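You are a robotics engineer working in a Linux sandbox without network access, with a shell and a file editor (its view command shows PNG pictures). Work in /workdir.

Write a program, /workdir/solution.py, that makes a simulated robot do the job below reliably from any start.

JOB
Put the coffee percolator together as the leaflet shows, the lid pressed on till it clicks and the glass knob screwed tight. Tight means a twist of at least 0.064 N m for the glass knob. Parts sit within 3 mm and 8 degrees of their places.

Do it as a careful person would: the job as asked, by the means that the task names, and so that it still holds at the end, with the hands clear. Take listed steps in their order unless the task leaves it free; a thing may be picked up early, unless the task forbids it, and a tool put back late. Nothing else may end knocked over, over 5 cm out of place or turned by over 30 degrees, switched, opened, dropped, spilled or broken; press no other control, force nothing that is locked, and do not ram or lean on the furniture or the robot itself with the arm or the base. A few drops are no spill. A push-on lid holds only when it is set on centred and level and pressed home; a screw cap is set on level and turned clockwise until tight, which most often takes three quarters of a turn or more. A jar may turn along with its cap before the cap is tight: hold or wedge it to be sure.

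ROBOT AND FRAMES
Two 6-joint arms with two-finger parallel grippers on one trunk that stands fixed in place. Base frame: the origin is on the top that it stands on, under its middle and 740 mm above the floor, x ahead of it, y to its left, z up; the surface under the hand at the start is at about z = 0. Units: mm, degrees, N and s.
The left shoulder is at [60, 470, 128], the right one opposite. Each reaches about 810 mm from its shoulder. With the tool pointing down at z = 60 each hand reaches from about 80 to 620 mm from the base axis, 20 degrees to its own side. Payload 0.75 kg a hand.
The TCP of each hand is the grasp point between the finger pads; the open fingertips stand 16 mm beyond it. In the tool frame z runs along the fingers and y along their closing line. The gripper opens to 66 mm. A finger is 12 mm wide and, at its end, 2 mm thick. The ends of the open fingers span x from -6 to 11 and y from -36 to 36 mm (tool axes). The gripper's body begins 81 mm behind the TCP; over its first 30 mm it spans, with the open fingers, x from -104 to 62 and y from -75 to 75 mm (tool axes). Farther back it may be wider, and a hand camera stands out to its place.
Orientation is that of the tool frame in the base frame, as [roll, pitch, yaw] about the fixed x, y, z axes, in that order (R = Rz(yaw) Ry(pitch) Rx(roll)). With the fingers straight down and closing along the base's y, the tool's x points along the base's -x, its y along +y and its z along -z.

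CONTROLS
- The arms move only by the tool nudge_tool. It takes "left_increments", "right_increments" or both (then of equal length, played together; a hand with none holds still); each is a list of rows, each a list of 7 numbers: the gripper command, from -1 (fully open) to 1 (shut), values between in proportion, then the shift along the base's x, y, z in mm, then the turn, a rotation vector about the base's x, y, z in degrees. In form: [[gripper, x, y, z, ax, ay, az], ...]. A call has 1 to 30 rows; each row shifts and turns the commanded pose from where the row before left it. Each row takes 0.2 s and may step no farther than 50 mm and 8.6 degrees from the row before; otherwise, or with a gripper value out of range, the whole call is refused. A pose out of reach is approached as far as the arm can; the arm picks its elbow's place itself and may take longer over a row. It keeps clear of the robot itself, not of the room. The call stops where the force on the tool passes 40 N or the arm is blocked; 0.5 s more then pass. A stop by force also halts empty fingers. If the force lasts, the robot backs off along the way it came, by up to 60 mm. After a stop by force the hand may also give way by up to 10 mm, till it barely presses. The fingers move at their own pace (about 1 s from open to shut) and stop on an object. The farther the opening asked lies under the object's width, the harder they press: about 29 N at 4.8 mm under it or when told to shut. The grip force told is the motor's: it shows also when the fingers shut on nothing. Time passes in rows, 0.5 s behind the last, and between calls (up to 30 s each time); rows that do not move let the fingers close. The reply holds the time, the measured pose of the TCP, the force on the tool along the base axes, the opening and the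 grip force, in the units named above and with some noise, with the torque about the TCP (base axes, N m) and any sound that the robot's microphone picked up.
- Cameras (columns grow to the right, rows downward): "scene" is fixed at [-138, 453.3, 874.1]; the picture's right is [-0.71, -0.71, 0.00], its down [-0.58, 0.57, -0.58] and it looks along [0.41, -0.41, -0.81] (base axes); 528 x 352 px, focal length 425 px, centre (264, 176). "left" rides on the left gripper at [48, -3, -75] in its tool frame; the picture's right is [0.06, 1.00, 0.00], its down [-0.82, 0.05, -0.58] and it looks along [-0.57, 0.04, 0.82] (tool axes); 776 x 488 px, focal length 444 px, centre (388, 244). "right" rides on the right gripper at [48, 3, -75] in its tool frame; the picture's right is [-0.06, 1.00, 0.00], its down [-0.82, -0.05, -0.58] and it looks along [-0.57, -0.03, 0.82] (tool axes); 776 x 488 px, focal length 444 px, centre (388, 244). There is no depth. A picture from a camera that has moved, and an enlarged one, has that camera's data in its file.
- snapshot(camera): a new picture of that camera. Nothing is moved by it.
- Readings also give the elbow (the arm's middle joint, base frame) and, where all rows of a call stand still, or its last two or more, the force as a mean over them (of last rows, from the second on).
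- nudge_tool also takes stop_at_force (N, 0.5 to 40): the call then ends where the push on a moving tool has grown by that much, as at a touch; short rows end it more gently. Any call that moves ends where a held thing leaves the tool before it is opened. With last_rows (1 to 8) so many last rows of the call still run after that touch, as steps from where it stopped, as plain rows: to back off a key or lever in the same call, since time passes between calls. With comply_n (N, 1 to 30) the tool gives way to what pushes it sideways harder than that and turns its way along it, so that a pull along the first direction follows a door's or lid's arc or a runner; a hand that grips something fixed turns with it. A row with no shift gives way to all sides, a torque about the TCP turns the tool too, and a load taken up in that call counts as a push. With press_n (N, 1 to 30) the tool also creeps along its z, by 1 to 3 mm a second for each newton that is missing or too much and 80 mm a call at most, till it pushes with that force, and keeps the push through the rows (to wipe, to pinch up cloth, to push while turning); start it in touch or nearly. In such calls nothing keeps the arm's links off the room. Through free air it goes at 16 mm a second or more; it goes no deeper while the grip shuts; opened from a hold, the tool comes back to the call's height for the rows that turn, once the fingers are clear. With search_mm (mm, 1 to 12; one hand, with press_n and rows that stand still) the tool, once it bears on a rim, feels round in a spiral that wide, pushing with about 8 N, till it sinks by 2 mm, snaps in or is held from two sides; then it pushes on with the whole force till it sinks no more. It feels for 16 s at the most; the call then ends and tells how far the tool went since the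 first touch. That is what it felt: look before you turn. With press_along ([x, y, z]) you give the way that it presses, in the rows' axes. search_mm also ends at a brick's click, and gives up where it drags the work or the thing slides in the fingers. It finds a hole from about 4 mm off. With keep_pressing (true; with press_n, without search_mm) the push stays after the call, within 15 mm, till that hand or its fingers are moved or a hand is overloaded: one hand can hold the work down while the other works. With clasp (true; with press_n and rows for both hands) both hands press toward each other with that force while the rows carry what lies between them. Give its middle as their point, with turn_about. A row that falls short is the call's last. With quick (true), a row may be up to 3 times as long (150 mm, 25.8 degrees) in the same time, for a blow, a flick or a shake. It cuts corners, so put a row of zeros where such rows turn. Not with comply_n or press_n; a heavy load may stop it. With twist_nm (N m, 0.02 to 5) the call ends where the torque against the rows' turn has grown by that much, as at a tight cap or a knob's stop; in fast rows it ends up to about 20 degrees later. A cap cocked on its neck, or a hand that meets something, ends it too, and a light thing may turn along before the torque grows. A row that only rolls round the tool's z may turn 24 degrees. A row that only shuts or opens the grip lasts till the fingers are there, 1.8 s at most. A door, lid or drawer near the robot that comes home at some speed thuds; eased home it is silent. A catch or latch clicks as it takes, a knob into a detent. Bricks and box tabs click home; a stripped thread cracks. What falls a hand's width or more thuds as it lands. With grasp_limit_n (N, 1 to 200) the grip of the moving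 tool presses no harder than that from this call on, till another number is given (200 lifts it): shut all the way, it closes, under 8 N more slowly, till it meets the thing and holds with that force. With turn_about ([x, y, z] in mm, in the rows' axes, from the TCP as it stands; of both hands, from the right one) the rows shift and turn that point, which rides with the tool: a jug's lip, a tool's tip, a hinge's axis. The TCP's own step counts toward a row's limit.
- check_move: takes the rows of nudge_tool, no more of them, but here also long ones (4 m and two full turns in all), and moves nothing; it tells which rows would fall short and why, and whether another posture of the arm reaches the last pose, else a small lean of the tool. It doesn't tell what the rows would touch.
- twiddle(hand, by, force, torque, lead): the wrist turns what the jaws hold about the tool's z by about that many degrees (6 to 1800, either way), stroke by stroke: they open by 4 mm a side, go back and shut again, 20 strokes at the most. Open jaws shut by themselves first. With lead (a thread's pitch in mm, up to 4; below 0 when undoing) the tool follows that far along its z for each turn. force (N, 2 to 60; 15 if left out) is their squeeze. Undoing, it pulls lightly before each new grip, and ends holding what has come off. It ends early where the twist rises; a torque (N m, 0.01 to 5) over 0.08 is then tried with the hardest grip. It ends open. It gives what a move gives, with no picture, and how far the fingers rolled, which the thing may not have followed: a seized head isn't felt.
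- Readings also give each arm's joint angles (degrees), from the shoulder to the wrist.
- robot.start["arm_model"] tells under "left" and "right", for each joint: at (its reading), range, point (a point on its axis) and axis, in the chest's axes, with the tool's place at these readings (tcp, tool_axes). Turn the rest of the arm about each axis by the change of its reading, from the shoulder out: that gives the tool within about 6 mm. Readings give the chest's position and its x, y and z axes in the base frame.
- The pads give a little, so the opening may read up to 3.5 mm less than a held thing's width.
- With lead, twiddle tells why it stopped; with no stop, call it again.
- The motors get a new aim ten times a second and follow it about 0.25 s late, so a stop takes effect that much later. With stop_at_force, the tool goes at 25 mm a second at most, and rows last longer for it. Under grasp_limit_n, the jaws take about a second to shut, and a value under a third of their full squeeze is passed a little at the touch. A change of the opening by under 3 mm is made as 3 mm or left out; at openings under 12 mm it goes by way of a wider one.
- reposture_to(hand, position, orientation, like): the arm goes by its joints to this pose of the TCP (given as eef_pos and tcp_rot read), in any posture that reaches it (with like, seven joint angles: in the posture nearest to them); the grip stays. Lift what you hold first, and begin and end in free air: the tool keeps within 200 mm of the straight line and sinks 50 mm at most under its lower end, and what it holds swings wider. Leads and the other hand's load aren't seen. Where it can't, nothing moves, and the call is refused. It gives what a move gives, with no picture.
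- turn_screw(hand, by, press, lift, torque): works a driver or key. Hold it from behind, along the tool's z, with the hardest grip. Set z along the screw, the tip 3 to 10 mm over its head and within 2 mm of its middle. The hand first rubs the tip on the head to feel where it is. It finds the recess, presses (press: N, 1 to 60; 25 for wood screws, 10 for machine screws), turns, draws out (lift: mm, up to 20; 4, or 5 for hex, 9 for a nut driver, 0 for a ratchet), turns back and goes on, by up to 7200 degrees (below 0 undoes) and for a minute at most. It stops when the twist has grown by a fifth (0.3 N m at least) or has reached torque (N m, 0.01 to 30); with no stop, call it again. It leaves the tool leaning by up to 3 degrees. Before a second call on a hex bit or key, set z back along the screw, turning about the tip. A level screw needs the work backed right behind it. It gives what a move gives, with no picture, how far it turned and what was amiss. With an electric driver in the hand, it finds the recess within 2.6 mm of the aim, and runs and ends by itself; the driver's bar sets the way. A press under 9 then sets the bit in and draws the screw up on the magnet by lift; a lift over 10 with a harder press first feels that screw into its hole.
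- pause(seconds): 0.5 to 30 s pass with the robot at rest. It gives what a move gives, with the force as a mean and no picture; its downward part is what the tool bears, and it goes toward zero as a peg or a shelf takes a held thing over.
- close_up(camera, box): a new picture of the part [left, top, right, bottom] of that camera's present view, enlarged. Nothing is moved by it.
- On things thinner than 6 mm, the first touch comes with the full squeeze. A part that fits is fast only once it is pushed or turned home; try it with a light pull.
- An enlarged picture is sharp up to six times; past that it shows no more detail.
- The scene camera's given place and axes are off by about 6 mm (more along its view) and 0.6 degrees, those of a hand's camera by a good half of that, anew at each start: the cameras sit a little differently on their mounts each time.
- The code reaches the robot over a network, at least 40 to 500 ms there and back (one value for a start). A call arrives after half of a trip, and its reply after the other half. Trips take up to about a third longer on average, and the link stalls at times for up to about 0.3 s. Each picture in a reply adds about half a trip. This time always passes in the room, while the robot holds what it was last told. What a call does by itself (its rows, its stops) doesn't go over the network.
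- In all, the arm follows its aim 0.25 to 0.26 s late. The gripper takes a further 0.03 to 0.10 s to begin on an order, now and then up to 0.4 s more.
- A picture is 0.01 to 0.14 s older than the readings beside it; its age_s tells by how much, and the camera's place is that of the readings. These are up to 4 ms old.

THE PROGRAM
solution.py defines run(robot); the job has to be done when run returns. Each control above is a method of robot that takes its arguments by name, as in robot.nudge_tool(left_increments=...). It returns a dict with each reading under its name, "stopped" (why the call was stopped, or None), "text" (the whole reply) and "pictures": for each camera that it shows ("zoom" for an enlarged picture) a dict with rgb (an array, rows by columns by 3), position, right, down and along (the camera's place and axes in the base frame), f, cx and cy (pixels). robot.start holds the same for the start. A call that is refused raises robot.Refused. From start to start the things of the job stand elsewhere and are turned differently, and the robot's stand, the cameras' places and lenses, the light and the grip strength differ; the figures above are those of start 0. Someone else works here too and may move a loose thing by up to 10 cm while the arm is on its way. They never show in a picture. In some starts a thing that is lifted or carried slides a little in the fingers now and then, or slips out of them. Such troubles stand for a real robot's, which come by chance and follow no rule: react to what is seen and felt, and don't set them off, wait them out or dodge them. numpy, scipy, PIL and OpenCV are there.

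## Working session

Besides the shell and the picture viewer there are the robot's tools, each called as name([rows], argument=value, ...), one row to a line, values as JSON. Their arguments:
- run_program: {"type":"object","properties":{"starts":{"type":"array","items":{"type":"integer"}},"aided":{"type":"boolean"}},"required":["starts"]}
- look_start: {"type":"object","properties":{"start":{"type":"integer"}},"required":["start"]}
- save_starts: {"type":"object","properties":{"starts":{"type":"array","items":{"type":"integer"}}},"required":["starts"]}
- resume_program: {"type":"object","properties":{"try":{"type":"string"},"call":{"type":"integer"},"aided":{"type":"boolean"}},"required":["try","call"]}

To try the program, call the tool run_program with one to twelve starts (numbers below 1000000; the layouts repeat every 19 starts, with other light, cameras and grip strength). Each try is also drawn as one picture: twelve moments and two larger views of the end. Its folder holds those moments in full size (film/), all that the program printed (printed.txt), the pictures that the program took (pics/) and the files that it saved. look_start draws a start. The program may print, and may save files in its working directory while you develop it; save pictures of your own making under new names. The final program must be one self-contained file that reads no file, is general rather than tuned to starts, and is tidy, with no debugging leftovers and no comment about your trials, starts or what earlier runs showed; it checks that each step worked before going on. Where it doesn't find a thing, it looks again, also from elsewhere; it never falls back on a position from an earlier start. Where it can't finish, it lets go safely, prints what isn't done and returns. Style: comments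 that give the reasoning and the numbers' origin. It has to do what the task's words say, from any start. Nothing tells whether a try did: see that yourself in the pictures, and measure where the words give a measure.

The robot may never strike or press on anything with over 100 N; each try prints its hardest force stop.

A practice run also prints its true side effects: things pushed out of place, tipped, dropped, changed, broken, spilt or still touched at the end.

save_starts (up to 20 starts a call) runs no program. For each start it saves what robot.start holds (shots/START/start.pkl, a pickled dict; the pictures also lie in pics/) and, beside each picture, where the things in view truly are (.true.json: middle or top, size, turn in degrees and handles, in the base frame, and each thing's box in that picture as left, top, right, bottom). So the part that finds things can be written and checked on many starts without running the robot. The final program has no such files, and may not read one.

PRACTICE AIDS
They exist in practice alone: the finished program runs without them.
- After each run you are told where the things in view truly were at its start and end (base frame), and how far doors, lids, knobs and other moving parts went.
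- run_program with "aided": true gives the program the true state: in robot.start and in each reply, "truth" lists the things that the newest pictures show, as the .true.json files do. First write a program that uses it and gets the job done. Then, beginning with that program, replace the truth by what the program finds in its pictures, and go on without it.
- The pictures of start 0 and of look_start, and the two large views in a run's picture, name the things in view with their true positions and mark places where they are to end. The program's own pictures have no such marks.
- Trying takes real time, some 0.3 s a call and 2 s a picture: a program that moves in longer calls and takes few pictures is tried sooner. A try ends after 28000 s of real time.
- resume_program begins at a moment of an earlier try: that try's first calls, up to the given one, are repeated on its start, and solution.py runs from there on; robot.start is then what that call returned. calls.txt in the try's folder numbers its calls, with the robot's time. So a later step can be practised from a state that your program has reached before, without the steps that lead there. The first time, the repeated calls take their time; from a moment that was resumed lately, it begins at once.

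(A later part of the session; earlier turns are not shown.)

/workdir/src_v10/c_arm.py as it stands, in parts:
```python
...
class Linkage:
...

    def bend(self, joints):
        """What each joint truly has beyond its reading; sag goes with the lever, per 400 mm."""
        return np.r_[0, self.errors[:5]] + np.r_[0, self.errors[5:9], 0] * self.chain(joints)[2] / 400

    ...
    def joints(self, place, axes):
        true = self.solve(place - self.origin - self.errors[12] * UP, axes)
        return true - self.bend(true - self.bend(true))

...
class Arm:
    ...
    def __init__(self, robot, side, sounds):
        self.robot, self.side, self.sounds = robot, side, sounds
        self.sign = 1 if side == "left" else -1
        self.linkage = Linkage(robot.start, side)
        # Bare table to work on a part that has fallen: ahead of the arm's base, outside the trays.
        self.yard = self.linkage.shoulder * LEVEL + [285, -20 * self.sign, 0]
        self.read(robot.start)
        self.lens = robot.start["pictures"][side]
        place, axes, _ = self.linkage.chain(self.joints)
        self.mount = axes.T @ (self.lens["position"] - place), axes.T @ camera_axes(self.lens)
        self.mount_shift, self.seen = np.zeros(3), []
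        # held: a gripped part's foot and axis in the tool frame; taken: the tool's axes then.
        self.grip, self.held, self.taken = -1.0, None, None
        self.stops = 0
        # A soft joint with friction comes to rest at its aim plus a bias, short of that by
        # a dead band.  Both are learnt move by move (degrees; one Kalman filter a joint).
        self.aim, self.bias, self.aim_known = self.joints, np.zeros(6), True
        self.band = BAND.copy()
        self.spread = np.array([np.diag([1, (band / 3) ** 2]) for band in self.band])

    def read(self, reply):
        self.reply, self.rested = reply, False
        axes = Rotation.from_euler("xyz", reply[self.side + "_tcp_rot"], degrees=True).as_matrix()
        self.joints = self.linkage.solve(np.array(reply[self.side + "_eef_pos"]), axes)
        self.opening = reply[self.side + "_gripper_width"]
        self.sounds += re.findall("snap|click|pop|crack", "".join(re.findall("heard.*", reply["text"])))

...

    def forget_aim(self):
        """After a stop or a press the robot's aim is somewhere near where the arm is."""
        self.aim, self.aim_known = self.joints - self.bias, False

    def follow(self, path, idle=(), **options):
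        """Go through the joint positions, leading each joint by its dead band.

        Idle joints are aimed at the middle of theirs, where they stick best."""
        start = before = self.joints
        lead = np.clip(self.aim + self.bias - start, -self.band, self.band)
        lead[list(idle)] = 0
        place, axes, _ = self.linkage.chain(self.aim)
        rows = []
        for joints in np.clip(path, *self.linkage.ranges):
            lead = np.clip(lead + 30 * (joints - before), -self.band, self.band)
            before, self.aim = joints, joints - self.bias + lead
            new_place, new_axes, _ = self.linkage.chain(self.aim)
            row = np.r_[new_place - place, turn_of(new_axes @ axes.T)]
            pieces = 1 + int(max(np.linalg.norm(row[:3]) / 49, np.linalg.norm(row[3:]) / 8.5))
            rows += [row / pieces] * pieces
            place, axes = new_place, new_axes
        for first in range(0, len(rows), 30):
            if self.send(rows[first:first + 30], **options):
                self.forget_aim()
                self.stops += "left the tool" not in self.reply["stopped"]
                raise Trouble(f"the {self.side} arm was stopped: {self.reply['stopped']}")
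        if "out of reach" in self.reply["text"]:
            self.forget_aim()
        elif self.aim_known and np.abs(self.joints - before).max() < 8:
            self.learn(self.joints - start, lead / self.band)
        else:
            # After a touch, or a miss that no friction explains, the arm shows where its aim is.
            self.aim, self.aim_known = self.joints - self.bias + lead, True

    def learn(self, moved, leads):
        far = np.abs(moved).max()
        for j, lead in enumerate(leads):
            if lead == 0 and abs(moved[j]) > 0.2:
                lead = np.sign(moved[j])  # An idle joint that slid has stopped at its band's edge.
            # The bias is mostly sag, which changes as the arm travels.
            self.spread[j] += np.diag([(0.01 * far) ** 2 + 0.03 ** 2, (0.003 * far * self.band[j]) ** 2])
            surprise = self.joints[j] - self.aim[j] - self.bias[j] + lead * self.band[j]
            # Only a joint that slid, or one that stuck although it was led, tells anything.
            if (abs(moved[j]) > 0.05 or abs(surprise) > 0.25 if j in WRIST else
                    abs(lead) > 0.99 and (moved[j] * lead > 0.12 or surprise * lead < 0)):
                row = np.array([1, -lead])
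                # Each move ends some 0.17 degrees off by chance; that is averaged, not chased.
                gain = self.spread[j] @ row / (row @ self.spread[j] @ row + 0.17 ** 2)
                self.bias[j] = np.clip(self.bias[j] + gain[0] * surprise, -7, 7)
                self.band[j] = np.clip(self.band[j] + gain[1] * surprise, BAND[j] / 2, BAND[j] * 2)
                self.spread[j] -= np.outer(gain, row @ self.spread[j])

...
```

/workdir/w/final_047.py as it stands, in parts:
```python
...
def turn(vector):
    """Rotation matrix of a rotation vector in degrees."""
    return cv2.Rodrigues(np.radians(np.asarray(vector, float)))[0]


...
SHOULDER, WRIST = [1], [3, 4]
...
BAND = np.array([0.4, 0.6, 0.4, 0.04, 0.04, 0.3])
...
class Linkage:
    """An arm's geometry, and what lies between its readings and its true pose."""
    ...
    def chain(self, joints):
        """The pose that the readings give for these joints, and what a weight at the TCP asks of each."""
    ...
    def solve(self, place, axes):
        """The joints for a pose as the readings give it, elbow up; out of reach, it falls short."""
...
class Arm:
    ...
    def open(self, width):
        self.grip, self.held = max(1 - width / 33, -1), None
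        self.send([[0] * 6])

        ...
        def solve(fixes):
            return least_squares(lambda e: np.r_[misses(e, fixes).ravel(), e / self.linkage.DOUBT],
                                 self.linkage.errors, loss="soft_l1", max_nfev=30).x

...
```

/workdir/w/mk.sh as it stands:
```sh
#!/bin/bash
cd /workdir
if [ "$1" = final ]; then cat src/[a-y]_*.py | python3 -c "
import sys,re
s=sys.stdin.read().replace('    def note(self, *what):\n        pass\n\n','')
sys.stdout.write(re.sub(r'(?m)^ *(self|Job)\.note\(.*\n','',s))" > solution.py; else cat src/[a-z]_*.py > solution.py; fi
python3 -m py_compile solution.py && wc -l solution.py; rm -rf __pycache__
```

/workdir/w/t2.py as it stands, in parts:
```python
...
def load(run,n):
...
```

run_program(starts=[96,109,74,84,85,86])

```text
start 96: the program ran to its end; ended at 775 s after 400 calls; force stops 0; side effects: none; picture: runs/055_start96/film.png
truly, at the start (base frame, mm): percolator pot middle [229.0, -33.0, 68.0], turned -33.0 degrees; pump stem middle [339.0, 175.0, 73.0], turned -85.0 degrees; coil spring middle [162.0, 127.0, 13.0], turned -2.0 degrees; coffee basket middle [172.0, -238.0, 26.0], turned -90.0 degrees; mesh filter middle [156.0, 250.0, 13.0], turned -158.0 degrees; water spreader middle [281.0, 258.0, 15.0], turned -85.0 degrees; percolator lid middle [319.0, -235.0, 21.0], turned 47.0 degrees; glass knob middle [180.0, -389.0, 16.0], turned -99.0 degrees; percolator leaflet middle [523.0, -54.0, 133.0], turned -92.0 degrees; pump tray middle [250.0, 217.0, 7.0], turned -85.0 degrees; basket tray middle [245.0, -270.0, 6.0], turned -90.0 degrees
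truly, at the end (base frame, mm): percolator pot middle [229.0, -33.0, 68.0], turned -33.0 degrees; pump stem middle [224.0, -30.0, 72.0], turned -105.0 degrees; coffee basket middle [223.0, -30.0, 93.0], turned -151.0 degrees; mesh filter middle [156.0, 242.0, 13.0], turned -157.0 degrees; water spreader middle [282.0, 253.0, 15.0], turned -83.0 degrees; percolator lid middle [319.0, -235.0, 21.0], turned 47.0 degrees; glass knob middle [180.0, -389.0, 16.0], turned -99.0 degrees; pump tray middle [252.0, 211.0, 7.0], turned -83.0 degrees; basket tray middle [245.0, -270.0, 6.0], turned -90.0 degrees
With the spring: the hand stays 5 mm off the spring.
With the spring: the hand stays 4 mm off the spring.
With the basket: the basket is not where it was.

start 109: the program ran to its end; ended at 427 s after 214 calls; force stops 0; side effects: none; picture: runs/055_start109/film.png
truly, at the start (base frame, mm): percolator pot middle [210.0, -47.0, 68.0], turned -23.0 degrees; pump stem middle [283.0, 167.0, 73.0], turned -74.0 degrees; coil spring middle [119.0, 125.0, 13.0], turned -75.0 degrees; coffee basket middle [122.0, -238.0, 26.0], turned -90.0 degrees; mesh filter middle [92.0, 212.0, 13.0], turned 14.0 degrees; water spreader middle [211.0, 238.0, 15.0], turned -74.0 degrees; percolator lid middle [274.0, -252.0, 21.0], turned -10.0 degrees; glass knob middle [145.0, -332.0, 21.0], turned 11.0 degrees; percolator leaflet middle [466.0, -40.0, 133.0], turned -87.0 degrees; pump tray middle [188.0, 192.0, 7.0], turned -74.0 degrees; basket tray middle [195.0, -270.0, 6.0], turned -90.0 degrees
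truly, at the end (base frame, mm): percolator pot middle [210.0, -47.0, 68.0], turned -23.0 degrees; pump stem middle [203.0, -45.0, 72.0], turned -93.0 degrees; coffee basket middle [203.0, -45.0, 93.0], turned -6.0 degrees; mesh filter middle [92.0, 212.0, 13.0], turned 14.0 degrees; water spreader middle [211.0, 238.0, 15.0], turned -74.0 degrees; percolator lid middle [274.0, -252.0, 21.0], turned -10.0 degrees; glass knob middle [145.0, -332.0, 21.0], turned 11.0 degrees; basket tray middle [195.0, -270.0, 6.0], turned -90.0 degrees; pump tray middle [188.0, 192.0, 7.0], turned -74.0 degrees; percolator leaflet middle [466.0, -40.0, 133.0], turned -87.0 degrees

start 74: the program ran to its end; ended at 445 s after 208 calls; force stops 0; side effects: none; picture: runs/055_start74/film.png
truly, at the start (base frame, mm): percolator pot middle [255.0, 7.0, 68.0], turned -55.0 degrees; pump stem middle [333.0, 214.0, 73.0], turned -98.0 degrees; coil spring middle [159.0, 247.0, 13.0], turned -35.0 degrees; coffee basket middle [189.0, -199.0, 26.0], turned -90.0 degrees; mesh filter middle [187.0, 318.0, 13.0], turned -98.0 degrees; water spreader middle [296.0, 308.0, 15.0], turned -98.0 degrees; percolator lid middle [324.0, -233.0, 21.0], turned -90.0 degrees; glass knob middle [179.0, -306.0, 21.0], turned -162.0 degrees; pump tray middle [256.0, 276.0, 7.0], turned -98.0 degrees; percolator leaflet middle [529.0, -25.0, 133.0], turned -86.0 degrees; basket tray middle [262.0, -232.0, 6.0], turned -90.0 degrees
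truly, at the end (base frame, mm): percolator pot middle [255.0, 7.0, 68.0], turned -55.0 degrees; pump stem middle [251.0, 12.0, 72.0], turned -128.0 degrees; coffee basket middle [251.0, 12.0, 93.0], turned 169.0 degrees; mesh filter middle [187.0, 318.0, 13.0], turned -98.0 degrees; water spreader middle [296.0, 308.0, 15.0], turned -98.0 degrees; percolator lid middle [324.0, -233.0, 21.0], turned -90.0 degrees; glass knob middle [179.0, -306.0, 21.0], turned -162.0 degrees; pump tray middle [256.0, 276.0, 7.0], turned -98.0 degrees; basket tray middle [262.0, -232.0, 6.0], turned -90.0 degrees

start 84: the program ran to its end; ended at 404 s after 214 calls; force stops 0; side effects: none; picture: runs/055_start84/film.png
truly, at the start (base frame, mm): percolator pot middle [308.0, -41.0, 68.0], turned 50.0 degrees; pump stem middle [387.0, 159.0, 73.0], turned -93.0 degrees; coil spring middle [317.0, 167.0, 13.0], turned -150.0 degrees; coffee basket middle [197.0, -264.0, 26.0], turned -169.0 degrees; mesh filter middle [231.0, 248.0, 13.0], turned -93.0 degrees; water spreader middle [341.0, 249.0, 15.0], turned -93.0 degrees; percolator lid middle [338.0, -277.0, 21.0], turned -86.0 degrees; pump tray middle [304.0, 212.0, 7.0], turned -93.0 degrees; percolator leaflet middle [568.0, 57.0, 133.0], turned -91.0 degrees; basket tray middle [276.0, -281.0, 6.0], turned -86.0 degrees
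truly, at the end (base frame, mm): percolator pot middle [308.0, -41.0, 68.0], turned 50.0 degrees; pump stem middle [304.0, -47.0, 72.0], turned -114.0 degrees; coil spring middle [304.0, -48.0, 64.0], turned -90.0 degrees; coffee basket middle [305.0, -47.0, 93.0], turned 95.0 degrees; mesh filter middle [231.0, 248.0, 13.0], turned -93.0 degrees; water spreader middle [341.0, 249.0, 15.0], turned -93.0 degrees; percolator lid middle [338.0, -277.0, 21.0], turned -86.0 degrees; glass knob middle [261.0, -393.0, 18.0], turned 7.0 degrees; basket tray middle [276.0, -281.0, 6.0], turned -86.0 degrees; pump tray middle [304.0, 212.0, 7.0], turned -93.0 degrees

start 85: the program ran to its end; ended at 601 s after 260 calls; force stops 0; side effects: none; picture: runs/055_start85/film.png
truly, at the start (base frame, mm): percolator pot middle [170.0, 14.0, 68.0], turned -102.0 degrees; pump stem middle [348.0, 209.0, 73.0], turned -86.0 degrees; coil spring middle [300.0, 182.0, 13.0], turned -19.0 degrees; coffee basket middle [169.0, -204.0, 26.0], turned -88.0 degrees; mesh filter middle [192.0, 209.0, 13.0], turned 90.0 degrees; water spreader middle [292.0, 293.0, 15.0], turned -86.0 degrees; percolator lid middle [305.0, -231.0, 21.0], turned -88.0 degrees; glass knob middle [204.0, -306.0, 21.0], turned -61.0 degrees; pump tray middle [260.0, 253.0, 7.0], turned -86.0 degrees; percolator leaflet middle [530.0, 35.0, 133.0], turned -86.0 degrees; basket tray middle [243.0, -233.0, 6.0], turned -88.0 degrees
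truly, at the end (base frame, mm): percolator pot middle [170.0, 14.0, 68.0], turned -102.0 degrees; pump stem middle [171.0, 20.0, 72.0], turned 106.0 degrees; coffee basket middle [172.0, 20.0, 93.0], turned 176.0 degrees; mesh filter middle [192.0, 209.0, 13.0], turned 90.0 degrees; water spreader middle [292.0, 293.0, 15.0], turned -86.0 degrees; percolator lid middle [305.0, -231.0, 21.0], turned -88.0 degrees; glass knob middle [204.0, -306.0, 21.0], turned -61.0 degrees; pump tray middle [260.0, 253.0, 7.0], turned -86.0 degrees; basket tray middle [243.0, -233.0, 6.0], turned -88.0 degrees
With the spring: the spring is not where it was.

start 86: the program ran to its end; ended at 443 s after 229 calls; force stops 0; side effects: none; picture: runs/055_start86/film.png
truly, at the start (base frame, mm): percolator pot middle [295.0, -48.0, 68.0], turned -130.0 degrees; pump stem middle [379.0, 138.0, 73.0], turned -97.0 degrees; coffee basket middle [232.0, -303.0, 26.0], turned -81.0 degrees; mesh filter middle [219.0, 174.0, 13.0], turned -35.0 degrees; water spreader middle [340.0, 232.0, 15.0], turned -97.0 degrees; percolator lid middle [370.0, -314.0, 21.0], turned -81.0 degrees; glass knob middle [271.0, -378.0, 21.0], turned 30.0 degrees; pump tray middle [301.0, 198.0, 7.0], turned -97.0 degrees; basket tray middle [309.0, -323.0, 6.0], turned -81.0 degrees; percolator leaflet middle [579.0, -33.0, 133.0], turned -89.0 degrees
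truly, at the end (base frame, mm): percolator pot middle [295.0, -48.0, 68.0], turned -130.0 degrees; pump stem middle [299.0, -44.0, 72.0], turned -118.0 degrees; coffee basket middle [300.0, -44.0, 93.0], turned 174.0 degrees; mesh filter middle [219.0, 174.0, 13.0], turned -35.0 degrees; water spreader middle [340.0, 232.0, 15.0], turned -97.0 degrees; percolator lid middle [370.0, -314.0, 21.0], turned -81.0 degrees; glass knob middle [271.0, -378.0, 21.0], turned 29.0 degrees; pump tray middle [301.0, 198.0, 7.0], turned -97.0 degrees; basket tray middle [309.0, -323.0, 6.0], turned -81.0 degrees
```

```bash
cd /workdir; w/mk.sh final; cat > w/t44.py <<'E'
import sys,glob,pickle,numpy as np
sys.path.insert(0,'/workdir/w'); sys.dont_write_bytecode=True
from final_047 import *
np.set_printoptions(precision=2,suppress=True,linewidth=200)
for d in sorted(glob.glob('/workdir/runs/%s_*'%sys.argv[1])):
    A,start=pickle.load(open(d+'/aims.pkl','rb'))
    for side in('left','right'):
        L=Linkage(start,side); R=[]
        for a in A:
            if a['side']!=side: continue
            if a.get('forget'): break
            R.append(a)
        ok=np.array([(np.abs(a['leads'])>.99)&(a['moved']*a['leads']>.3) for a in R])
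        def res(p):
            out=[]
            for a in R:
                pl,ax,lev=L.chain(a['aim'])
                q=L.solve(pl+p[:3],ax@turn(p[3:6]))
                out.append(a['joints']-(q+p[6:12]*lev/400+np.r_[0,p[18:20],0,0,0]-p[12:18]*a['leads']))
            return np.array(out)*ok
        f=least_squares(lambda p:np.r_[res(p).ravel(),p*.01],np.zeros(20),loss='soft_l1',f_scale=.3); p=f.x
        r=res(p)
        print(d[-9:],side,len(R),'start',start[side+'_eef_pos'],start[side+'_tcp_rot'],'\n   dp',p[:3],'dr',p[3:6],'sag',p[7:11],'c',p[18:],'band',p[12:18],'rms',np.sqrt((r**2).sum(0)/ok.sum(0)))
E
python3 w/t44.py 055
```

```text
1509 solution.py
_start109 left 62 start [268.2, 109.2, 296.3] [178.8, -0.7, 179.7] 
   dp [-0.98  1.84  7.34] dr [ 1.11 -0.57 -0.01] sag [1.   0.05 1.26 0.64] c [-0.23  0.54] band [0.26 0.5  0.56 0.08 0.11 0.37] rms [0.13 0.17 0.21 0.16 0.2  0.23]
_start109 right 40 start [332.4, -115.1, 263.6] [-179.0, -0.8, -179.6] 
   dp [-1.13 -0.87  8.8 ] dr [-1.01 -0.75 -0.09] sag [0.7  0.34 0.91 0.44] c [0.07 0.25] band [0.33 0.37 0.49 0.07 0.06 0.27] rms [0.13 0.21 0.21 0.16 0.15 0.2 ]
5_start74 left 60 start [332.6, 316.9, 266.0] [179.4, -0.9, 179.9] 
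   dp [0.53 1.05 5.76] dr [ 0.54 -0.93 -0.  ] sag [0.77 0.51 0.8  0.32] c [0.13 0.04] band [0.29 0.45 0.49 0.06 0.13 0.33] rms [0.12 0.18 0.15 0.15 0.17 0.23]
5_start74 right 36 start [283.7, -43.5, 263.0] [-178.7, -0.7, -179.4] 
   dp [-0.58 -1.19 11.1 ] dr [-1.31 -0.64 -0.01] sag [1.01 0.07 1.38 1.09] c [-0.32  0.6 ] band [0.29 0.46 0.55 0.12 0.14 0.37] rms [0.1  0.24 0.15 0.17 0.12 0.18]
5_start84 left 59 start [323.7, 142.8, 265.0] [179.0, -0.8, 179.8] 
   dp [-0.45  0.46  7.87] dr [ 1.11 -0.79  0.  ] sag [ 1.16 -0.    1.21  1.05] c [-0.3   0.47] band [0.34 0.57 0.41 0.14 0.11 0.22] rms [0.15 0.22 0.33 0.14 0.28 0.19]
5_start84 right 42 start [328.8, -127.0, 264.2] [-179.0, -0.8, -179.5] 
   dp [-0.42 -0.69  8.63] dr [-1.14 -0.84 -0.09] sag [0.68 0.21 1.18 0.9 ] c [0.06 0.46] band [0.38 0.45 0.55 0.1  0.11 0.34] rms [0.1  0.25 0.22 0.13 0.17 0.18]
5_start85 left 80 start [313.0, 165.1, 263.9] [179.0, -0.8, 179.7] 
   dp [-0.21 -0.04  7.24] dr [ 1.06 -0.83 -0.11] sag [0.92 0.01 1.16 0.65] c [-0.19  0.61] band [0.3  0.45 0.45 0.07 0.1  0.35] rms [0.1  0.19 0.18 0.15 0.18 0.21]
5_start85 right 36 start [281.0, -58.3, 262.7] [-178.8, -0.7, -179.5] 
   dp [-1.03 -1.05  9.98] dr [-1.36 -0.58 -0.03] sag [1.27 0.26 1.37 0.17] c [-0.47  0.35] band [0.27 0.43 0.43 0.12 0.11 0.35] rms [0.14 0.17 0.16 0.18 0.14 0.23]
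5_start86 left 69 start [330.9, 123.2, 264.1] [178.9, -0.9, 179.7] 
   dp [0.45 1.08 7.81] dr [ 1.07 -0.83 -0.08] sag [0.97 0.09 1.05 0.91] c [-0.18  0.49] band [0.27 0.5  0.49 0.05 0.07 0.31] rms [0.13 0.23 0.18 0.14 0.2  0.22]
5_start86 right 38 start [319.1, -150.3, 264.5] [-178.9, -0.9, -179.5] 
   dp [0.41 0.32 8.43] dr [-1.04 -0.82  0.03] sag [0.9  0.15 1.26 0.67] c [-0.34  0.65] band [0.27 0.42 0.56 0.09 0.15 0.36] rms [0.11 0.17 0.11 0.11 0.14 0.2 ]
5_start96 left 139 start [326.2, 137.4, 264.4] [178.9, -0.9, 179.7] 
   dp [1.04 0.61 7.53] dr [ 1.04 -0.77  0.03] sag [0.93 0.42 1.68 0.89] c [-0.25  0.25] band [0.38 0.48 0.55 0.07 0.07 0.35] rms [0.28 0.28 0.27 0.29 0.22 0.41]
5_start96 right 56 start [326.2, -132.1, 264.1] [-179.0, -0.9, -179.6] 
   dp [-1.19 -2.11  8.2 ] dr [-1.12 -0.86 -0.04] sag [0.75 0.04 1.32 0.74] c [0.17 0.36] band [0.35 0.37 0.45 0.1  0.08 0.36] rms [0.2  0.21 0.25 0.17 0.19 0.34]
```

```bash
cd /workdir; cat > w/t45.py <<'E'
import sys,glob,pickle,numpy as np
sys.path.insert(0,'/workdir/w'); sys.dont_write_bytecode=True
from final_047 import *
np.set_printoptions(precision=2,suppress=True,linewidth=200)
D=[]
for d in sorted(glob.glob('/workdir/runs/055_*')):
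    A,start=pickle.load(open(d+'/aims.pkl','rb'))
    for side in('left','right'):
        R=[]
        for a in A:
            if a['side']!=side: continue
            if a.get('forget'): break
            R.append(a)
        D.append((Linkage(start,side),R))
def sim(mode,SAG=.8,qf=.01,q0=.03,p0=1,bf=.003,B=BAND):
    E=[];C=[]
    for L,R in D:
        sag=lambda q: SAG*L.chain(q)[2]/400
        q=R[0]['joints']-R[0]['moved']
        # offset between the logged aim and this filter's aim
        p,a,_=L.chain(q); p2,a2,_=L.chain(q-sag(q)); dp,dr=p2-p,a.T@a2
        band=B.copy(); P=np.array([np.diag([p0,(b/3)**2]) for b in band]); bias=np.zeros(6)
        for r in R:
            p,a,_=L.chain(r['aim']); aim=L.solve(p+dp,a@dr); moved=r['moved']; far=abs(moved).max(); s=sag(r['joints'])
            e=np.full(6,np.nan)
            for j,lead in enumerate(r['leads']):
                if lead==0 and abs(moved[j])>.2: lead=np.sign(moved[j])
                P[j]+=np.diag([(qf*far)**2+q0**2,(bf*far*band[j])**2])
                su=r['joints'][j]-aim[j]-s[j]-bias[j]+lead*band[j]
                if (abs(moved[j])>.05 or abs(su)>.25 if j in WRIST else abs(lead)>.99 and (moved[j]*lead>.12 or su*lead<0)):
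                    e[j]=su; row=np.array([1,-lead]); g=P[j]@row/(row@P[j]@row+.17**2)
                    if mode=='bias': bias[j]+=g[0]*su
                    else: aim[j]+=g[0]*su
                    band[j]=np.clip(band[j]+g[1]*su,B[j]/2,B[j]*2); P[j]-=np.outer(g,row@P[j])
            p2,a2,_=L.chain(aim); dp,dr=p2-p,a.T@a2
            E.append(e); C.append((far,np.linalg.norm(L.chain(r['joints'])[0]-L.chain(r['joints']-np.nan_to_num(e))[0])))
    E=np.array(E);C=np.array(C); l=C[:,0]>4
    print(mode,SAG,qf,q0,p0,bf,'| long',np.sqrt(np.nanmean(E[l]**2,0)),np.percentile(C[l,1],[50,90,99]),'short',np.sqrt(np.nanmean(E[~l]**2,0)),np.percentile(C[~l,1],[50,90,99]))
sim('bias',0); sim('bias'); sim('aim',0)
for qf in(.01,.003,.001):
  for q0 in (.03,.05):
    for bf in(.003,.001): sim('aim',.8,qf,q0,.1,bf)
B=np.array([.3,.45,.5,.08,.1,.33])
for s in(.7,.8,.9,1.): sim('aim',s,.002,.03,.1,.001,B)
sim('bias',.8,.002,.03,.1,.001,B)
E
python3 w/t45.py
```

```text
bias 0 0.01 0.03 1 0.003 | long [0.68 0.77 0.82 1.31 1.02 1.28] [ 3.04  5.87 12.71] short [0.21 0.29 0.43 0.44 0.26 0.75] [1.41 3.61 5.61]
bias 0.8 0.01 0.03 1 0.003 | long [0.2  0.29 0.3  0.26 0.25 0.37] [1.71 3.42 5.51] short [0.2  0.28 0.36 0.29 0.25 0.39] [1.28 3.65 5.69]
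aim 0 0.01 0.03 1 0.003 | long [0.67 0.59 0.87 1.14 0.97 0.98] [2.84 5.62 9.86] short [0.24 0.31 0.42 0.28 0.26 0.4 ] [1.39 3.81 6.55]
aim 0.8 0.01 0.03 0.1 0.003 | long [0.24 0.26 0.33 0.29 0.28 0.39] [1.63 3.22 5.  ] short [0.2  0.27 0.36 0.29 0.25 0.4 ] [1.27 3.03 5.21]
aim 0.8 0.01 0.03 0.1 0.001 | long [0.24 0.26 0.32 0.29 0.28 0.39] [1.59 3.15 4.61] short [0.21 0.28 0.36 0.29 0.25 0.41] [1.32 3.17 5.  ]
aim 0.8 0.01 0.05 0.1 0.003 | long [0.24 0.26 0.33 0.29 0.28 0.39] [1.63 3.2  5.09] short [0.18 0.27 0.36 0.3  0.25 0.4 ] [1.31 3.01 5.23]
aim 0.8 0.01 0.05 0.1 0.001 | long [0.25 0.26 0.32 0.29 0.28 0.39] [1.6  3.1  4.62] short [0.19 0.27 0.36 0.3  0.25 0.41] [1.31 3.11 5.  ]
aim 0.8 0.003 0.03 0.1 0.003 | long [0.21 0.25 0.32 0.25 0.26 0.36] [1.47 3.19 4.85] short [0.21 0.28 0.36 0.28 0.25 0.39] [1.31 3.34 4.99]
aim 0.8 0.003 0.03 0.1 0.001 | long [0.21 0.25 0.31 0.25 0.27 0.35] [1.47 3.02 4.84] short [0.21 0.29 0.36 0.28 0.25 0.39] [1.4  3.45 5.16]
aim 0.8 0.003 0.05 0.1 0.003 | long [0.22 0.25 0.32 0.26 0.27 0.37] [1.48 3.21 4.98] short [0.18 0.27 0.36 0.29 0.25 0.39] [1.3  3.14 5.08]
aim 0.8 0.003 0.05 0.1 0.001 | long [0.22 0.25 0.31 0.26 0.27 0.36] [1.48 3.05 4.96] short [0.19 0.28 0.36 0.29 0.25 0.39] [1.37 3.32 4.99]
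aim 0.8 0.001 0.03 0.1 0.003 | long [0.2  0.24 0.32 0.24 0.27 0.35] [1.47 2.95 4.99] short [0.22 0.27 0.38 0.29 0.25 0.43] [1.32 3.47 5.1 ]
aim 0.8 0.001 0.03 0.1 0.001 | long [0.19 0.24 0.3  0.23 0.26 0.33] [1.42 2.92 5.04] short [0.22 0.28 0.36 0.29 0.25 0.39] [1.39 3.61 5.13]
aim 0.8 0.001 0.05 0.1 0.003 | long [0.21 0.25 0.33 0.25 0.27 0.36] [1.48 3.1  5.15] short [0.19 0.27 0.38 0.29 0.24 0.41] [1.33 3.3  4.79]
aim 0.8 0.001 0.05 0.1 0.001 | long [0.21 0.24 0.31 0.24 0.27 0.34] [1.43 3.02 5.23] short [0.19 0.28 0.36 0.29 0.25 0.39] [1.39 3.31 4.87]
aim 0.7 0.002 0.03 0.1 0.001 | long [0.19 0.23 0.29 0.24 0.24 0.33] [1.34 2.82 4.85] short [0.22 0.29 0.36 0.28 0.25 0.38] [1.38 3.69 5.28]
aim 0.8 0.002 0.03 0.1 0.001 | long [0.2  0.24 0.3  0.24 0.25 0.34] [1.38 2.88 4.87] short [0.22 0.28 0.36 0.28 0.24 0.39] [1.37 3.61 5.01]
aim 0.9 0.002 0.03 0.1 0.001 | long [0.23 0.28 0.36 0.29 0.34 0.38] [1.51 3.09 4.8 ] short [0.21 0.27 0.36 0.28 0.24 0.41] [1.41 3.56 4.94]
aim 1.0 0.002 0.03 0.1 0.001 | long [0.27 0.35 0.45 0.37 0.46 0.44] [1.7  3.24 5.34] short [0.21 0.27 0.37 0.29 0.25 0.43] [1.43 3.47 5.14]
bias 0.8 0.002 0.03 0.1 0.001 | long [0.18 0.26 0.27 0.25 0.23 0.35] [1.45 2.91 5.1 ] short [0.22 0.28 0.36 0.29 0.24 0.41] [1.45 3.7  5.43]
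```

```bash
cd /workdir; python3 - <<'E'
p='src/c_arm.py'
s=open(p).read()
for old,new in [
('''    def bend(self, joints):
''','''    def droop(self, joints):
        """What each soft joint reads beyond its aim, from the arm's weight: 0.72 degrees per 400 mm of lever."""
        return 0.72 * self.chain(joints)[2] / 400

    def bend(self, joints):
'''),
('''        # A soft joint with friction comes to rest at its aim plus a bias, short of that by
        # a dead band.  Both are learnt move by move (degrees; one Kalman filter a joint).
        self.aim, self.bias, self.aim_known = self.joints, np.zeros(6), True
        self.band = BAND.copy()
        self.spread = np.array([np.diag([1, (band / 3) ** 2]) for band in self.band])
''','''        # A joint comes to rest at its aim plus its droop, short of that by a dead band.  Neither aim
        # nor band is told, so they are learnt move by move (degrees; one Kalman filter a joint).
        self.aim, self.aim_known = self.aim_for(self.joints), True
        self.band = BAND.copy()
        self.spread = np.array([np.diag([0.3 ** 2, (band / 3) ** 2]) for band in self.band])
'''),
('''    def forget_aim(self):
''','''    def aim_for(self, joints):
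        return joints - self.linkage.droop(joints)

    def forget_aim(self):
'''),
('self.aim, self.aim_known = self.joints - self.bias, False','self.aim, self.aim_known = self.aim_for(self.joints), False'),
('lead = np.clip(self.aim + self.bias - start, -self.band, self.band)','lead = np.clip(self.aim - self.aim_for(start), -self.band, self.band)'),
('before, self.aim = joints, joints - self.bias + lead','before, self.aim = joints, self.aim_for(joints) + lead'),
('''            self.aim, self.aim_known = self.joints - self.bias + lead, True
''','''            self.aim, self.aim_known = self.aim_for(self.joints) + lead, True
            self.spread[:, 0, 0] += 0.25 ** 2
'''),
('''        far = np.abs(moved).max()
''','''        far, shown = np.abs(moved).max(), self.aim_for(self.joints)
'''),
('''            # The bias is mostly sag, which changes as the arm travels.
            self.spread[j] += np.diag([(0.01 * far) ** 2 + 0.03 ** 2, (0.003 * far * self.band[j]) ** 2])
            surprise = self.joints[j] - self.aim[j] - self.bias[j] + lead * self.band[j]
''','''            # Droop and friction are known only roughly, so doubt grows as the arm travels.
            self.spread[j] += np.diag([(0.003 * far) ** 2 + 0.04 ** 2, (0.002 * far * self.band[j]) ** 2])
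            surprise = shown[j] - self.aim[j] + lead * self.band[j]
'''),
('self.bias[j] = np.clip(self.bias[j] + gain[0] * surprise, -7, 7)','self.aim[j] += gain[0] * surprise'),
]:
    assert s.count(old)==1,old
    s=s.replace(old,new)
assert 'bias' not in s
open(p,'w').write(s)
E
grep -n bias src/*.py; sed -i 's/, "bias", self.bias//' w/settle.txt; w/mk.sh; cat w/settle.txt >> solution.py
```

```text
1653 solution.py
```

run_program(starts=[96,115,109,74,84,85,86,112])

```text
start 96: the program ran to its end; ended at 878 s after 505 calls; force stops 0; side effects: none; picture: runs/056_start96/film.png
truly, at the start (base frame, mm): percolator pot middle [229.0, -33.0, 68.0], turned -33.0 degrees; pump stem middle [339.0, 175.0, 73.0], turned -85.0 degrees; coil spring middle [162.0, 127.0, 13.0], turned -2.0 degrees; coffee basket middle [172.0, -238.0, 26.0], turned -90.0 degrees; mesh filter middle [156.0, 250.0, 13.0], turned -158.0 degrees; water spreader middle [281.0, 258.0, 15.0], turned -85.0 degrees; percolator lid middle [319.0, -235.0, 21.0], turned 47.0 degrees; glass knob middle [180.0, -389.0, 16.0], turned -99.0 degrees; percolator leaflet middle [523.0, -54.0, 133.0], turned -92.0 degrees; pump tray middle [250.0, 217.0, 7.0], turned -85.0 degrees; basket tray middle [245.0, -270.0, 6.0], turned -90.0 degrees
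truly, at the end (base frame, mm): percolator pot middle [225.0, -30.0, 68.0], turned -39.0 degrees; pump stem middle [219.0, -26.0, 72.0], turned -114.0 degrees; coil spring middle [220.0, -25.0, 64.0], turned 38.0 degrees; coffee basket middle [219.0, -26.0, 93.0], turned -154.0 degrees; water spreader middle [220.0, -26.0, 119.0], turned 121.0 degrees; percolator lid middle [219.0, -26.0, 143.0], turned 68.0 degrees; glass knob middle [219.0, -26.0, 169.0], turned -86.0 degrees; pump tray middle [250.0, 217.0, 7.0], turned -85.0 degrees; basket tray middle [245.0, -270.0, 6.0], turned -90.0 degrees
With the basket: the basket is not where it was.
The percolator is put together, the lid clicked home and the knob tight.

start 115: the program ran to its end; ended at 932 s after 512 calls; force stops 0; side effects: none; picture: runs/056_start115/film.png
truly, at the start (base frame, mm): percolator pot middle [229.0, -33.0, 68.0], turned -33.0 degrees; pump stem middle [339.0, 175.0, 73.0], turned -85.0 degrees; coil spring middle [162.0, 127.0, 13.0], turned -2.0 degrees; coffee basket middle [172.0, -238.0, 26.0], turned -90.0 degrees; mesh filter middle [156.0, 250.0, 13.0], turned -158.0 degrees; water spreader middle [281.0, 258.0, 15.0], turned -85.0 degrees; percolator lid middle [319.0, -235.0, 21.0], turned 47.0 degrees; glass knob middle [180.0, -389.0, 16.0], turned -99.0 degrees; percolator leaflet middle [523.0, -54.0, 133.0], turned -92.0 degrees; pump tray middle [250.0, 217.0, 7.0], turned -85.0 degrees; basket tray middle [245.0, -270.0, 6.0], turned -90.0 degrees
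truly, at the end (base frame, mm): percolator pot middle [228.0, -30.0, 68.0], turned -34.0 degrees; pump stem middle [223.0, -27.0, 72.0], turned -110.0 degrees; coil spring middle [223.0, -26.0, 64.0], turned 18.0 degrees; coffee basket middle [223.0, -27.0, 93.0], turned 170.0 degrees; water spreader middle [223.0, -27.0, 119.0], turned 125.0 degrees; percolator lid middle [222.0, -27.0, 143.0], turned -50.0 degrees; glass knob middle [222.0, -27.0, 169.0], turned -83.0 degrees; pump tray middle [250.0, 217.0, 7.0], turned -85.0 degrees; basket tray middle [245.0, -270.0, 6.0], turned -90.0 degrees
With the lid: the lid is not where it was.
The percolator is put together, the lid clicked home and the knob tight.

start 109: the program ran to its end; ended at 760 s after 445 calls; force stops 0; side effects: none; picture: runs/056_start109/film.png
truly, at the start (base frame, mm): percolator pot middle [210.0, -47.0, 68.0], turned -23.0 degrees; pump stem middle [283.0, 167.0, 73.0], turned -74.0 degrees; coil spring middle [119.0, 125.0, 13.0], turned -75.0 degrees; coffee basket middle [122.0, -238.0, 26.0], turned -90.0 degrees; mesh filter middle [92.0, 212.0, 13.0], turned 14.0 degrees; water spreader middle [211.0, 238.0, 15.0], turned -74.0 degrees; percolator lid middle [274.0, -252.0, 21.0], turned -10.0 degrees; glass knob middle [145.0, -332.0, 21.0], turned 11.0 degrees; percolator leaflet middle [466.0, -40.0, 133.0], turned -87.0 degrees; pump tray middle [188.0, 192.0, 7.0], turned -74.0 degrees; basket tray middle [195.0, -270.0, 6.0], turned -90.0 degrees
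truly, at the end (base frame, mm): percolator pot middle [206.0, -41.0, 68.0], turned -32.0 degrees; pump stem middle [200.0, -38.0, 72.0], turned -104.0 degrees; coffee basket middle [201.0, -38.0, 93.0], turned -16.0 degrees; water spreader middle [200.0, -38.0, 119.0], turned 4.0 degrees; percolator lid middle [201.0, -37.0, 143.0], turned 6.0 degrees; glass knob middle [201.0, -37.0, 169.0], turned -3.0 degrees; basket tray middle [195.0, -270.0, 6.0], turned -90.0 degrees; pump tray middle [188.0, 192.0, 7.0], turned -74.0 degrees; percolator leaflet middle [466.0, -40.0, 133.0], turned -87.0 degrees
The percolator is put together, the lid clicked home and the knob tight.

start 74: the program ran to its end; ended at 919 s after 483 calls; force stops 0; side effects: none; picture: runs/056_start74/film.png
truly, at the start (base frame, mm): percolator pot middle [255.0, 7.0, 68.0], turned -55.0 degrees; pump stem middle [333.0, 214.0, 73.0], turned -98.0 degrees; coil spring middle [159.0, 247.0, 13.0], turned -35.0 degrees; coffee basket middle [189.0, -199.0, 26.0], turned -90.0 degrees; mesh filter middle [187.0, 318.0, 13.0], turned -98.0 degrees; water spreader middle [296.0, 308.0, 15.0], turned -98.0 degrees; percolator lid middle [324.0, -233.0, 21.0], turned -90.0 degrees; glass knob middle [179.0, -306.0, 21.0], turned -162.0 degrees; pump tray middle [256.0, 276.0, 7.0], turned -98.0 degrees; percolator leaflet middle [529.0, -25.0, 133.0], turned -86.0 degrees; basket tray middle [262.0, -232.0, 6.0], turned -90.0 degrees
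truly, at the end (base frame, mm): percolator pot middle [255.0, 14.0, 68.0], turned -58.0 degrees; pump stem middle [252.0, 19.0, 72.0], turned -130.0 degrees; coffee basket middle [252.0, 19.0, 93.0], turned 161.0 degrees; mesh filter middle [252.0, 19.0, 83.0], turned -3.0 degrees; water spreader middle [252.0, 19.0, 119.0], turned 4.0 degrees; percolator lid middle [251.0, 20.0, 143.0], turned -67.0 degrees; glass knob middle [251.0, 20.0, 169.0], turned -125.0 degrees; pump tray middle [256.0, 276.0, 7.0], turned -98.0 degrees; basket tray middle [262.0, -232.0, 6.0], turned -90.0 degrees
With the spreader: the spreader is not where it was.
The percolator is put together, the lid clicked home and the knob tight.

start 84: the program ran to its end; ended at 768 s after 433 calls; force stops 0; side effects: none; picture: runs/056_start84/film.png
truly, at the start (base frame, mm): percolator pot middle [308.0, -41.0, 68.0], turned 50.0 degrees; pump stem middle [387.0, 159.0, 73.0], turned -93.0 degrees; coil spring middle [317.0, 167.0, 13.0], turned -150.0 degrees; coffee basket middle [197.0, -264.0, 26.0], turned -169.0 degrees; mesh filter middle [231.0, 248.0, 13.0], turned -93.0 degrees; water spreader middle [341.0, 249.0, 15.0], turned -93.0 degrees; percolator lid middle [338.0, -277.0, 21.0], turned -86.0 degrees; pump tray middle [304.0, 212.0, 7.0], turned -93.0 degrees; percolator leaflet middle [568.0, 57.0, 133.0], turned -91.0 degrees; basket tray middle [276.0, -281.0, 6.0], turned -86.0 degrees
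truly, at the end (base frame, mm): percolator pot middle [308.0, -38.0, 68.0], turned 47.0 degrees; pump stem middle [304.0, -42.0, 72.0], turned -118.0 degrees; coil spring middle [304.0, -42.0, 64.0], turned -104.0 degrees; coffee basket middle [305.0, -43.0, 93.0], turned 89.0 degrees; water spreader middle [304.0, -43.0, 119.0], turned 108.0 degrees; percolator lid middle [303.0, -43.0, 143.0], turned -62.0 degrees; glass knob middle [303.0, -43.0, 169.0], turned 99.0 degrees; basket tray middle [276.0, -281.0, 6.0], turned -86.0 degrees; pump tray middle [304.0, 212.0, 7.0], turned -93.0 degrees
The percolator is put together, the lid clicked home and the knob tight.

start 85: the program ran to its end; ended at 929 s after 463 calls; force stops 0; side effects: none; picture: runs/056_start85/film.png
truly, at the start (base frame, mm): percolator pot middle [170.0, 14.0, 68.0], turned -102.0 degrees; pump stem middle [348.0, 209.0, 73.0], turned -86.0 degrees; coil spring middle [300.0, 182.0, 13.0], turned -19.0 degrees; coffee basket middle [169.0, -204.0, 26.0], turned -88.0 degrees; mesh filter middle [192.0, 209.0, 13.0], turned 90.0 degrees; water spreader middle [292.0, 293.0, 15.0], turned -86.0 degrees; percolator lid middle [305.0, -231.0, 21.0], turned -88.0 degrees; glass knob middle [204.0, -306.0, 21.0], turned -61.0 degrees; pump tray middle [260.0, 253.0, 7.0], turned -86.0 degrees; percolator leaflet middle [530.0, 35.0, 133.0], turned -86.0 degrees; basket tray middle [243.0, -233.0, 6.0], turned -88.0 degrees
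truly, at the end (base frame, mm): percolator pot middle [167.0, 19.0, 68.0], turned -107.0 degrees; coffee basket middle [169.0, 25.0, 93.0], turned 171.0 degrees; water spreader middle [168.0, 25.0, 119.0], turned 93.0 degrees; percolator lid middle [168.0, 26.0, 143.0], turned 74.0 degrees; glass knob middle [168.0, 26.0, 169.0], turned -12.0 degrees; basket tray middle [243.0, -233.0, 6.0], turned -88.0 degrees; pump tray middle [260.0, 253.0, 7.0], turned -86.0 degrees
The percolator is put together, the lid clicked home and the knob tight.

start 86: the program ran to its end; ended at 790 s after 445 calls; force stops 0; side effects: none; picture: runs/056_start86/film.png
truly, at the start (base frame, mm): percolator pot middle [295.0, -48.0, 68.0], turned -130.0 degrees; pump stem middle [379.0, 138.0, 73.0], turned -97.0 degrees; coffee basket middle [232.0, -303.0, 26.0], turned -81.0 degrees; mesh filter middle [219.0, 174.0, 13.0], turned -35.0 degrees; water spreader middle [340.0, 232.0, 15.0], turned -97.0 degrees; percolator lid middle [370.0, -314.0, 21.0], turned -81.0 degrees; glass knob middle [271.0, -378.0, 21.0], turned 30.0 degrees; pump tray middle [301.0, 198.0, 7.0], turned -97.0 degrees; basket tray middle [309.0, -323.0, 6.0], turned -81.0 degrees; percolator leaflet middle [579.0, -33.0, 133.0], turned -89.0 degrees
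truly, at the end (base frame, mm): percolator pot middle [294.0, -42.0, 68.0], turned -136.0 degrees; pump stem middle [298.0, -37.0, 72.0], turned -125.0 degrees; coffee basket middle [299.0, -37.0, 93.0], turned 170.0 degrees; mesh filter middle [299.0, -37.0, 83.0], turned 63.0 degrees; water spreader middle [299.0, -37.0, 119.0], turned 173.0 degrees; percolator lid middle [299.0, -37.0, 143.0], turned -54.0 degrees; glass knob middle [299.0, -37.0, 169.0], turned 73.0 degrees; pump tray middle [301.0, 198.0, 7.0], turned -97.0 degrees; basket tray middle [309.0, -323.0, 6.0], turned -81.0 degrees
The percolator is put together, the lid clicked home and the knob tight.

start 112: the program ran to its end; ended at 767 s after 436 calls; force stops 0; side effects: none; picture: runs/056_start112/film.png
truly, at the start (base frame, mm): percolator pot middle [255.0, 7.0, 68.0], turned -55.0 degrees; pump stem middle [333.0, 214.0, 73.0], turned -98.0 degrees; coil spring middle [159.0, 247.0, 13.0], turned -35.0 degrees; coffee basket middle [189.0, -199.0, 26.0], turned -90.0 degrees; mesh filter middle [187.0, 318.0, 13.0], turned -98.0 degrees; water spreader middle [296.0, 308.0, 15.0], turned -98.0 degrees; percolator lid middle [324.0, -233.0, 21.0], turned -90.0 degrees; glass knob middle [179.0, -306.0, 21.0], turned -162.0 degrees; percolator leaflet middle [529.0, -25.0, 133.0], turned -86.0 degrees; pump tray middle [256.0, 276.0, 7.0], turned -98.0 degrees; basket tray middle [262.0, -232.0, 6.0], turned -90.0 degrees
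truly, at the end (base frame, mm): percolator pot middle [255.0, 14.0, 68.0], turned -56.0 degrees; coffee basket middle [251.0, 19.0, 93.0], turned 168.0 degrees; water spreader middle [251.0, 19.0, 119.0], turned 106.0 degrees; percolator lid middle [252.0, 19.0, 143.0], turned -65.0 degrees; glass knob middle [252.0, 19.0, 169.0], turned -124.0 degrees; pump tray middle [256.0, 275.0, 7.0], turned -98.0 degrees; basket tray middle [262.0, -232.0, 6.0], turned -90.0 degrees
The percolator is put together, the lid clicked home and the knob tight.
```

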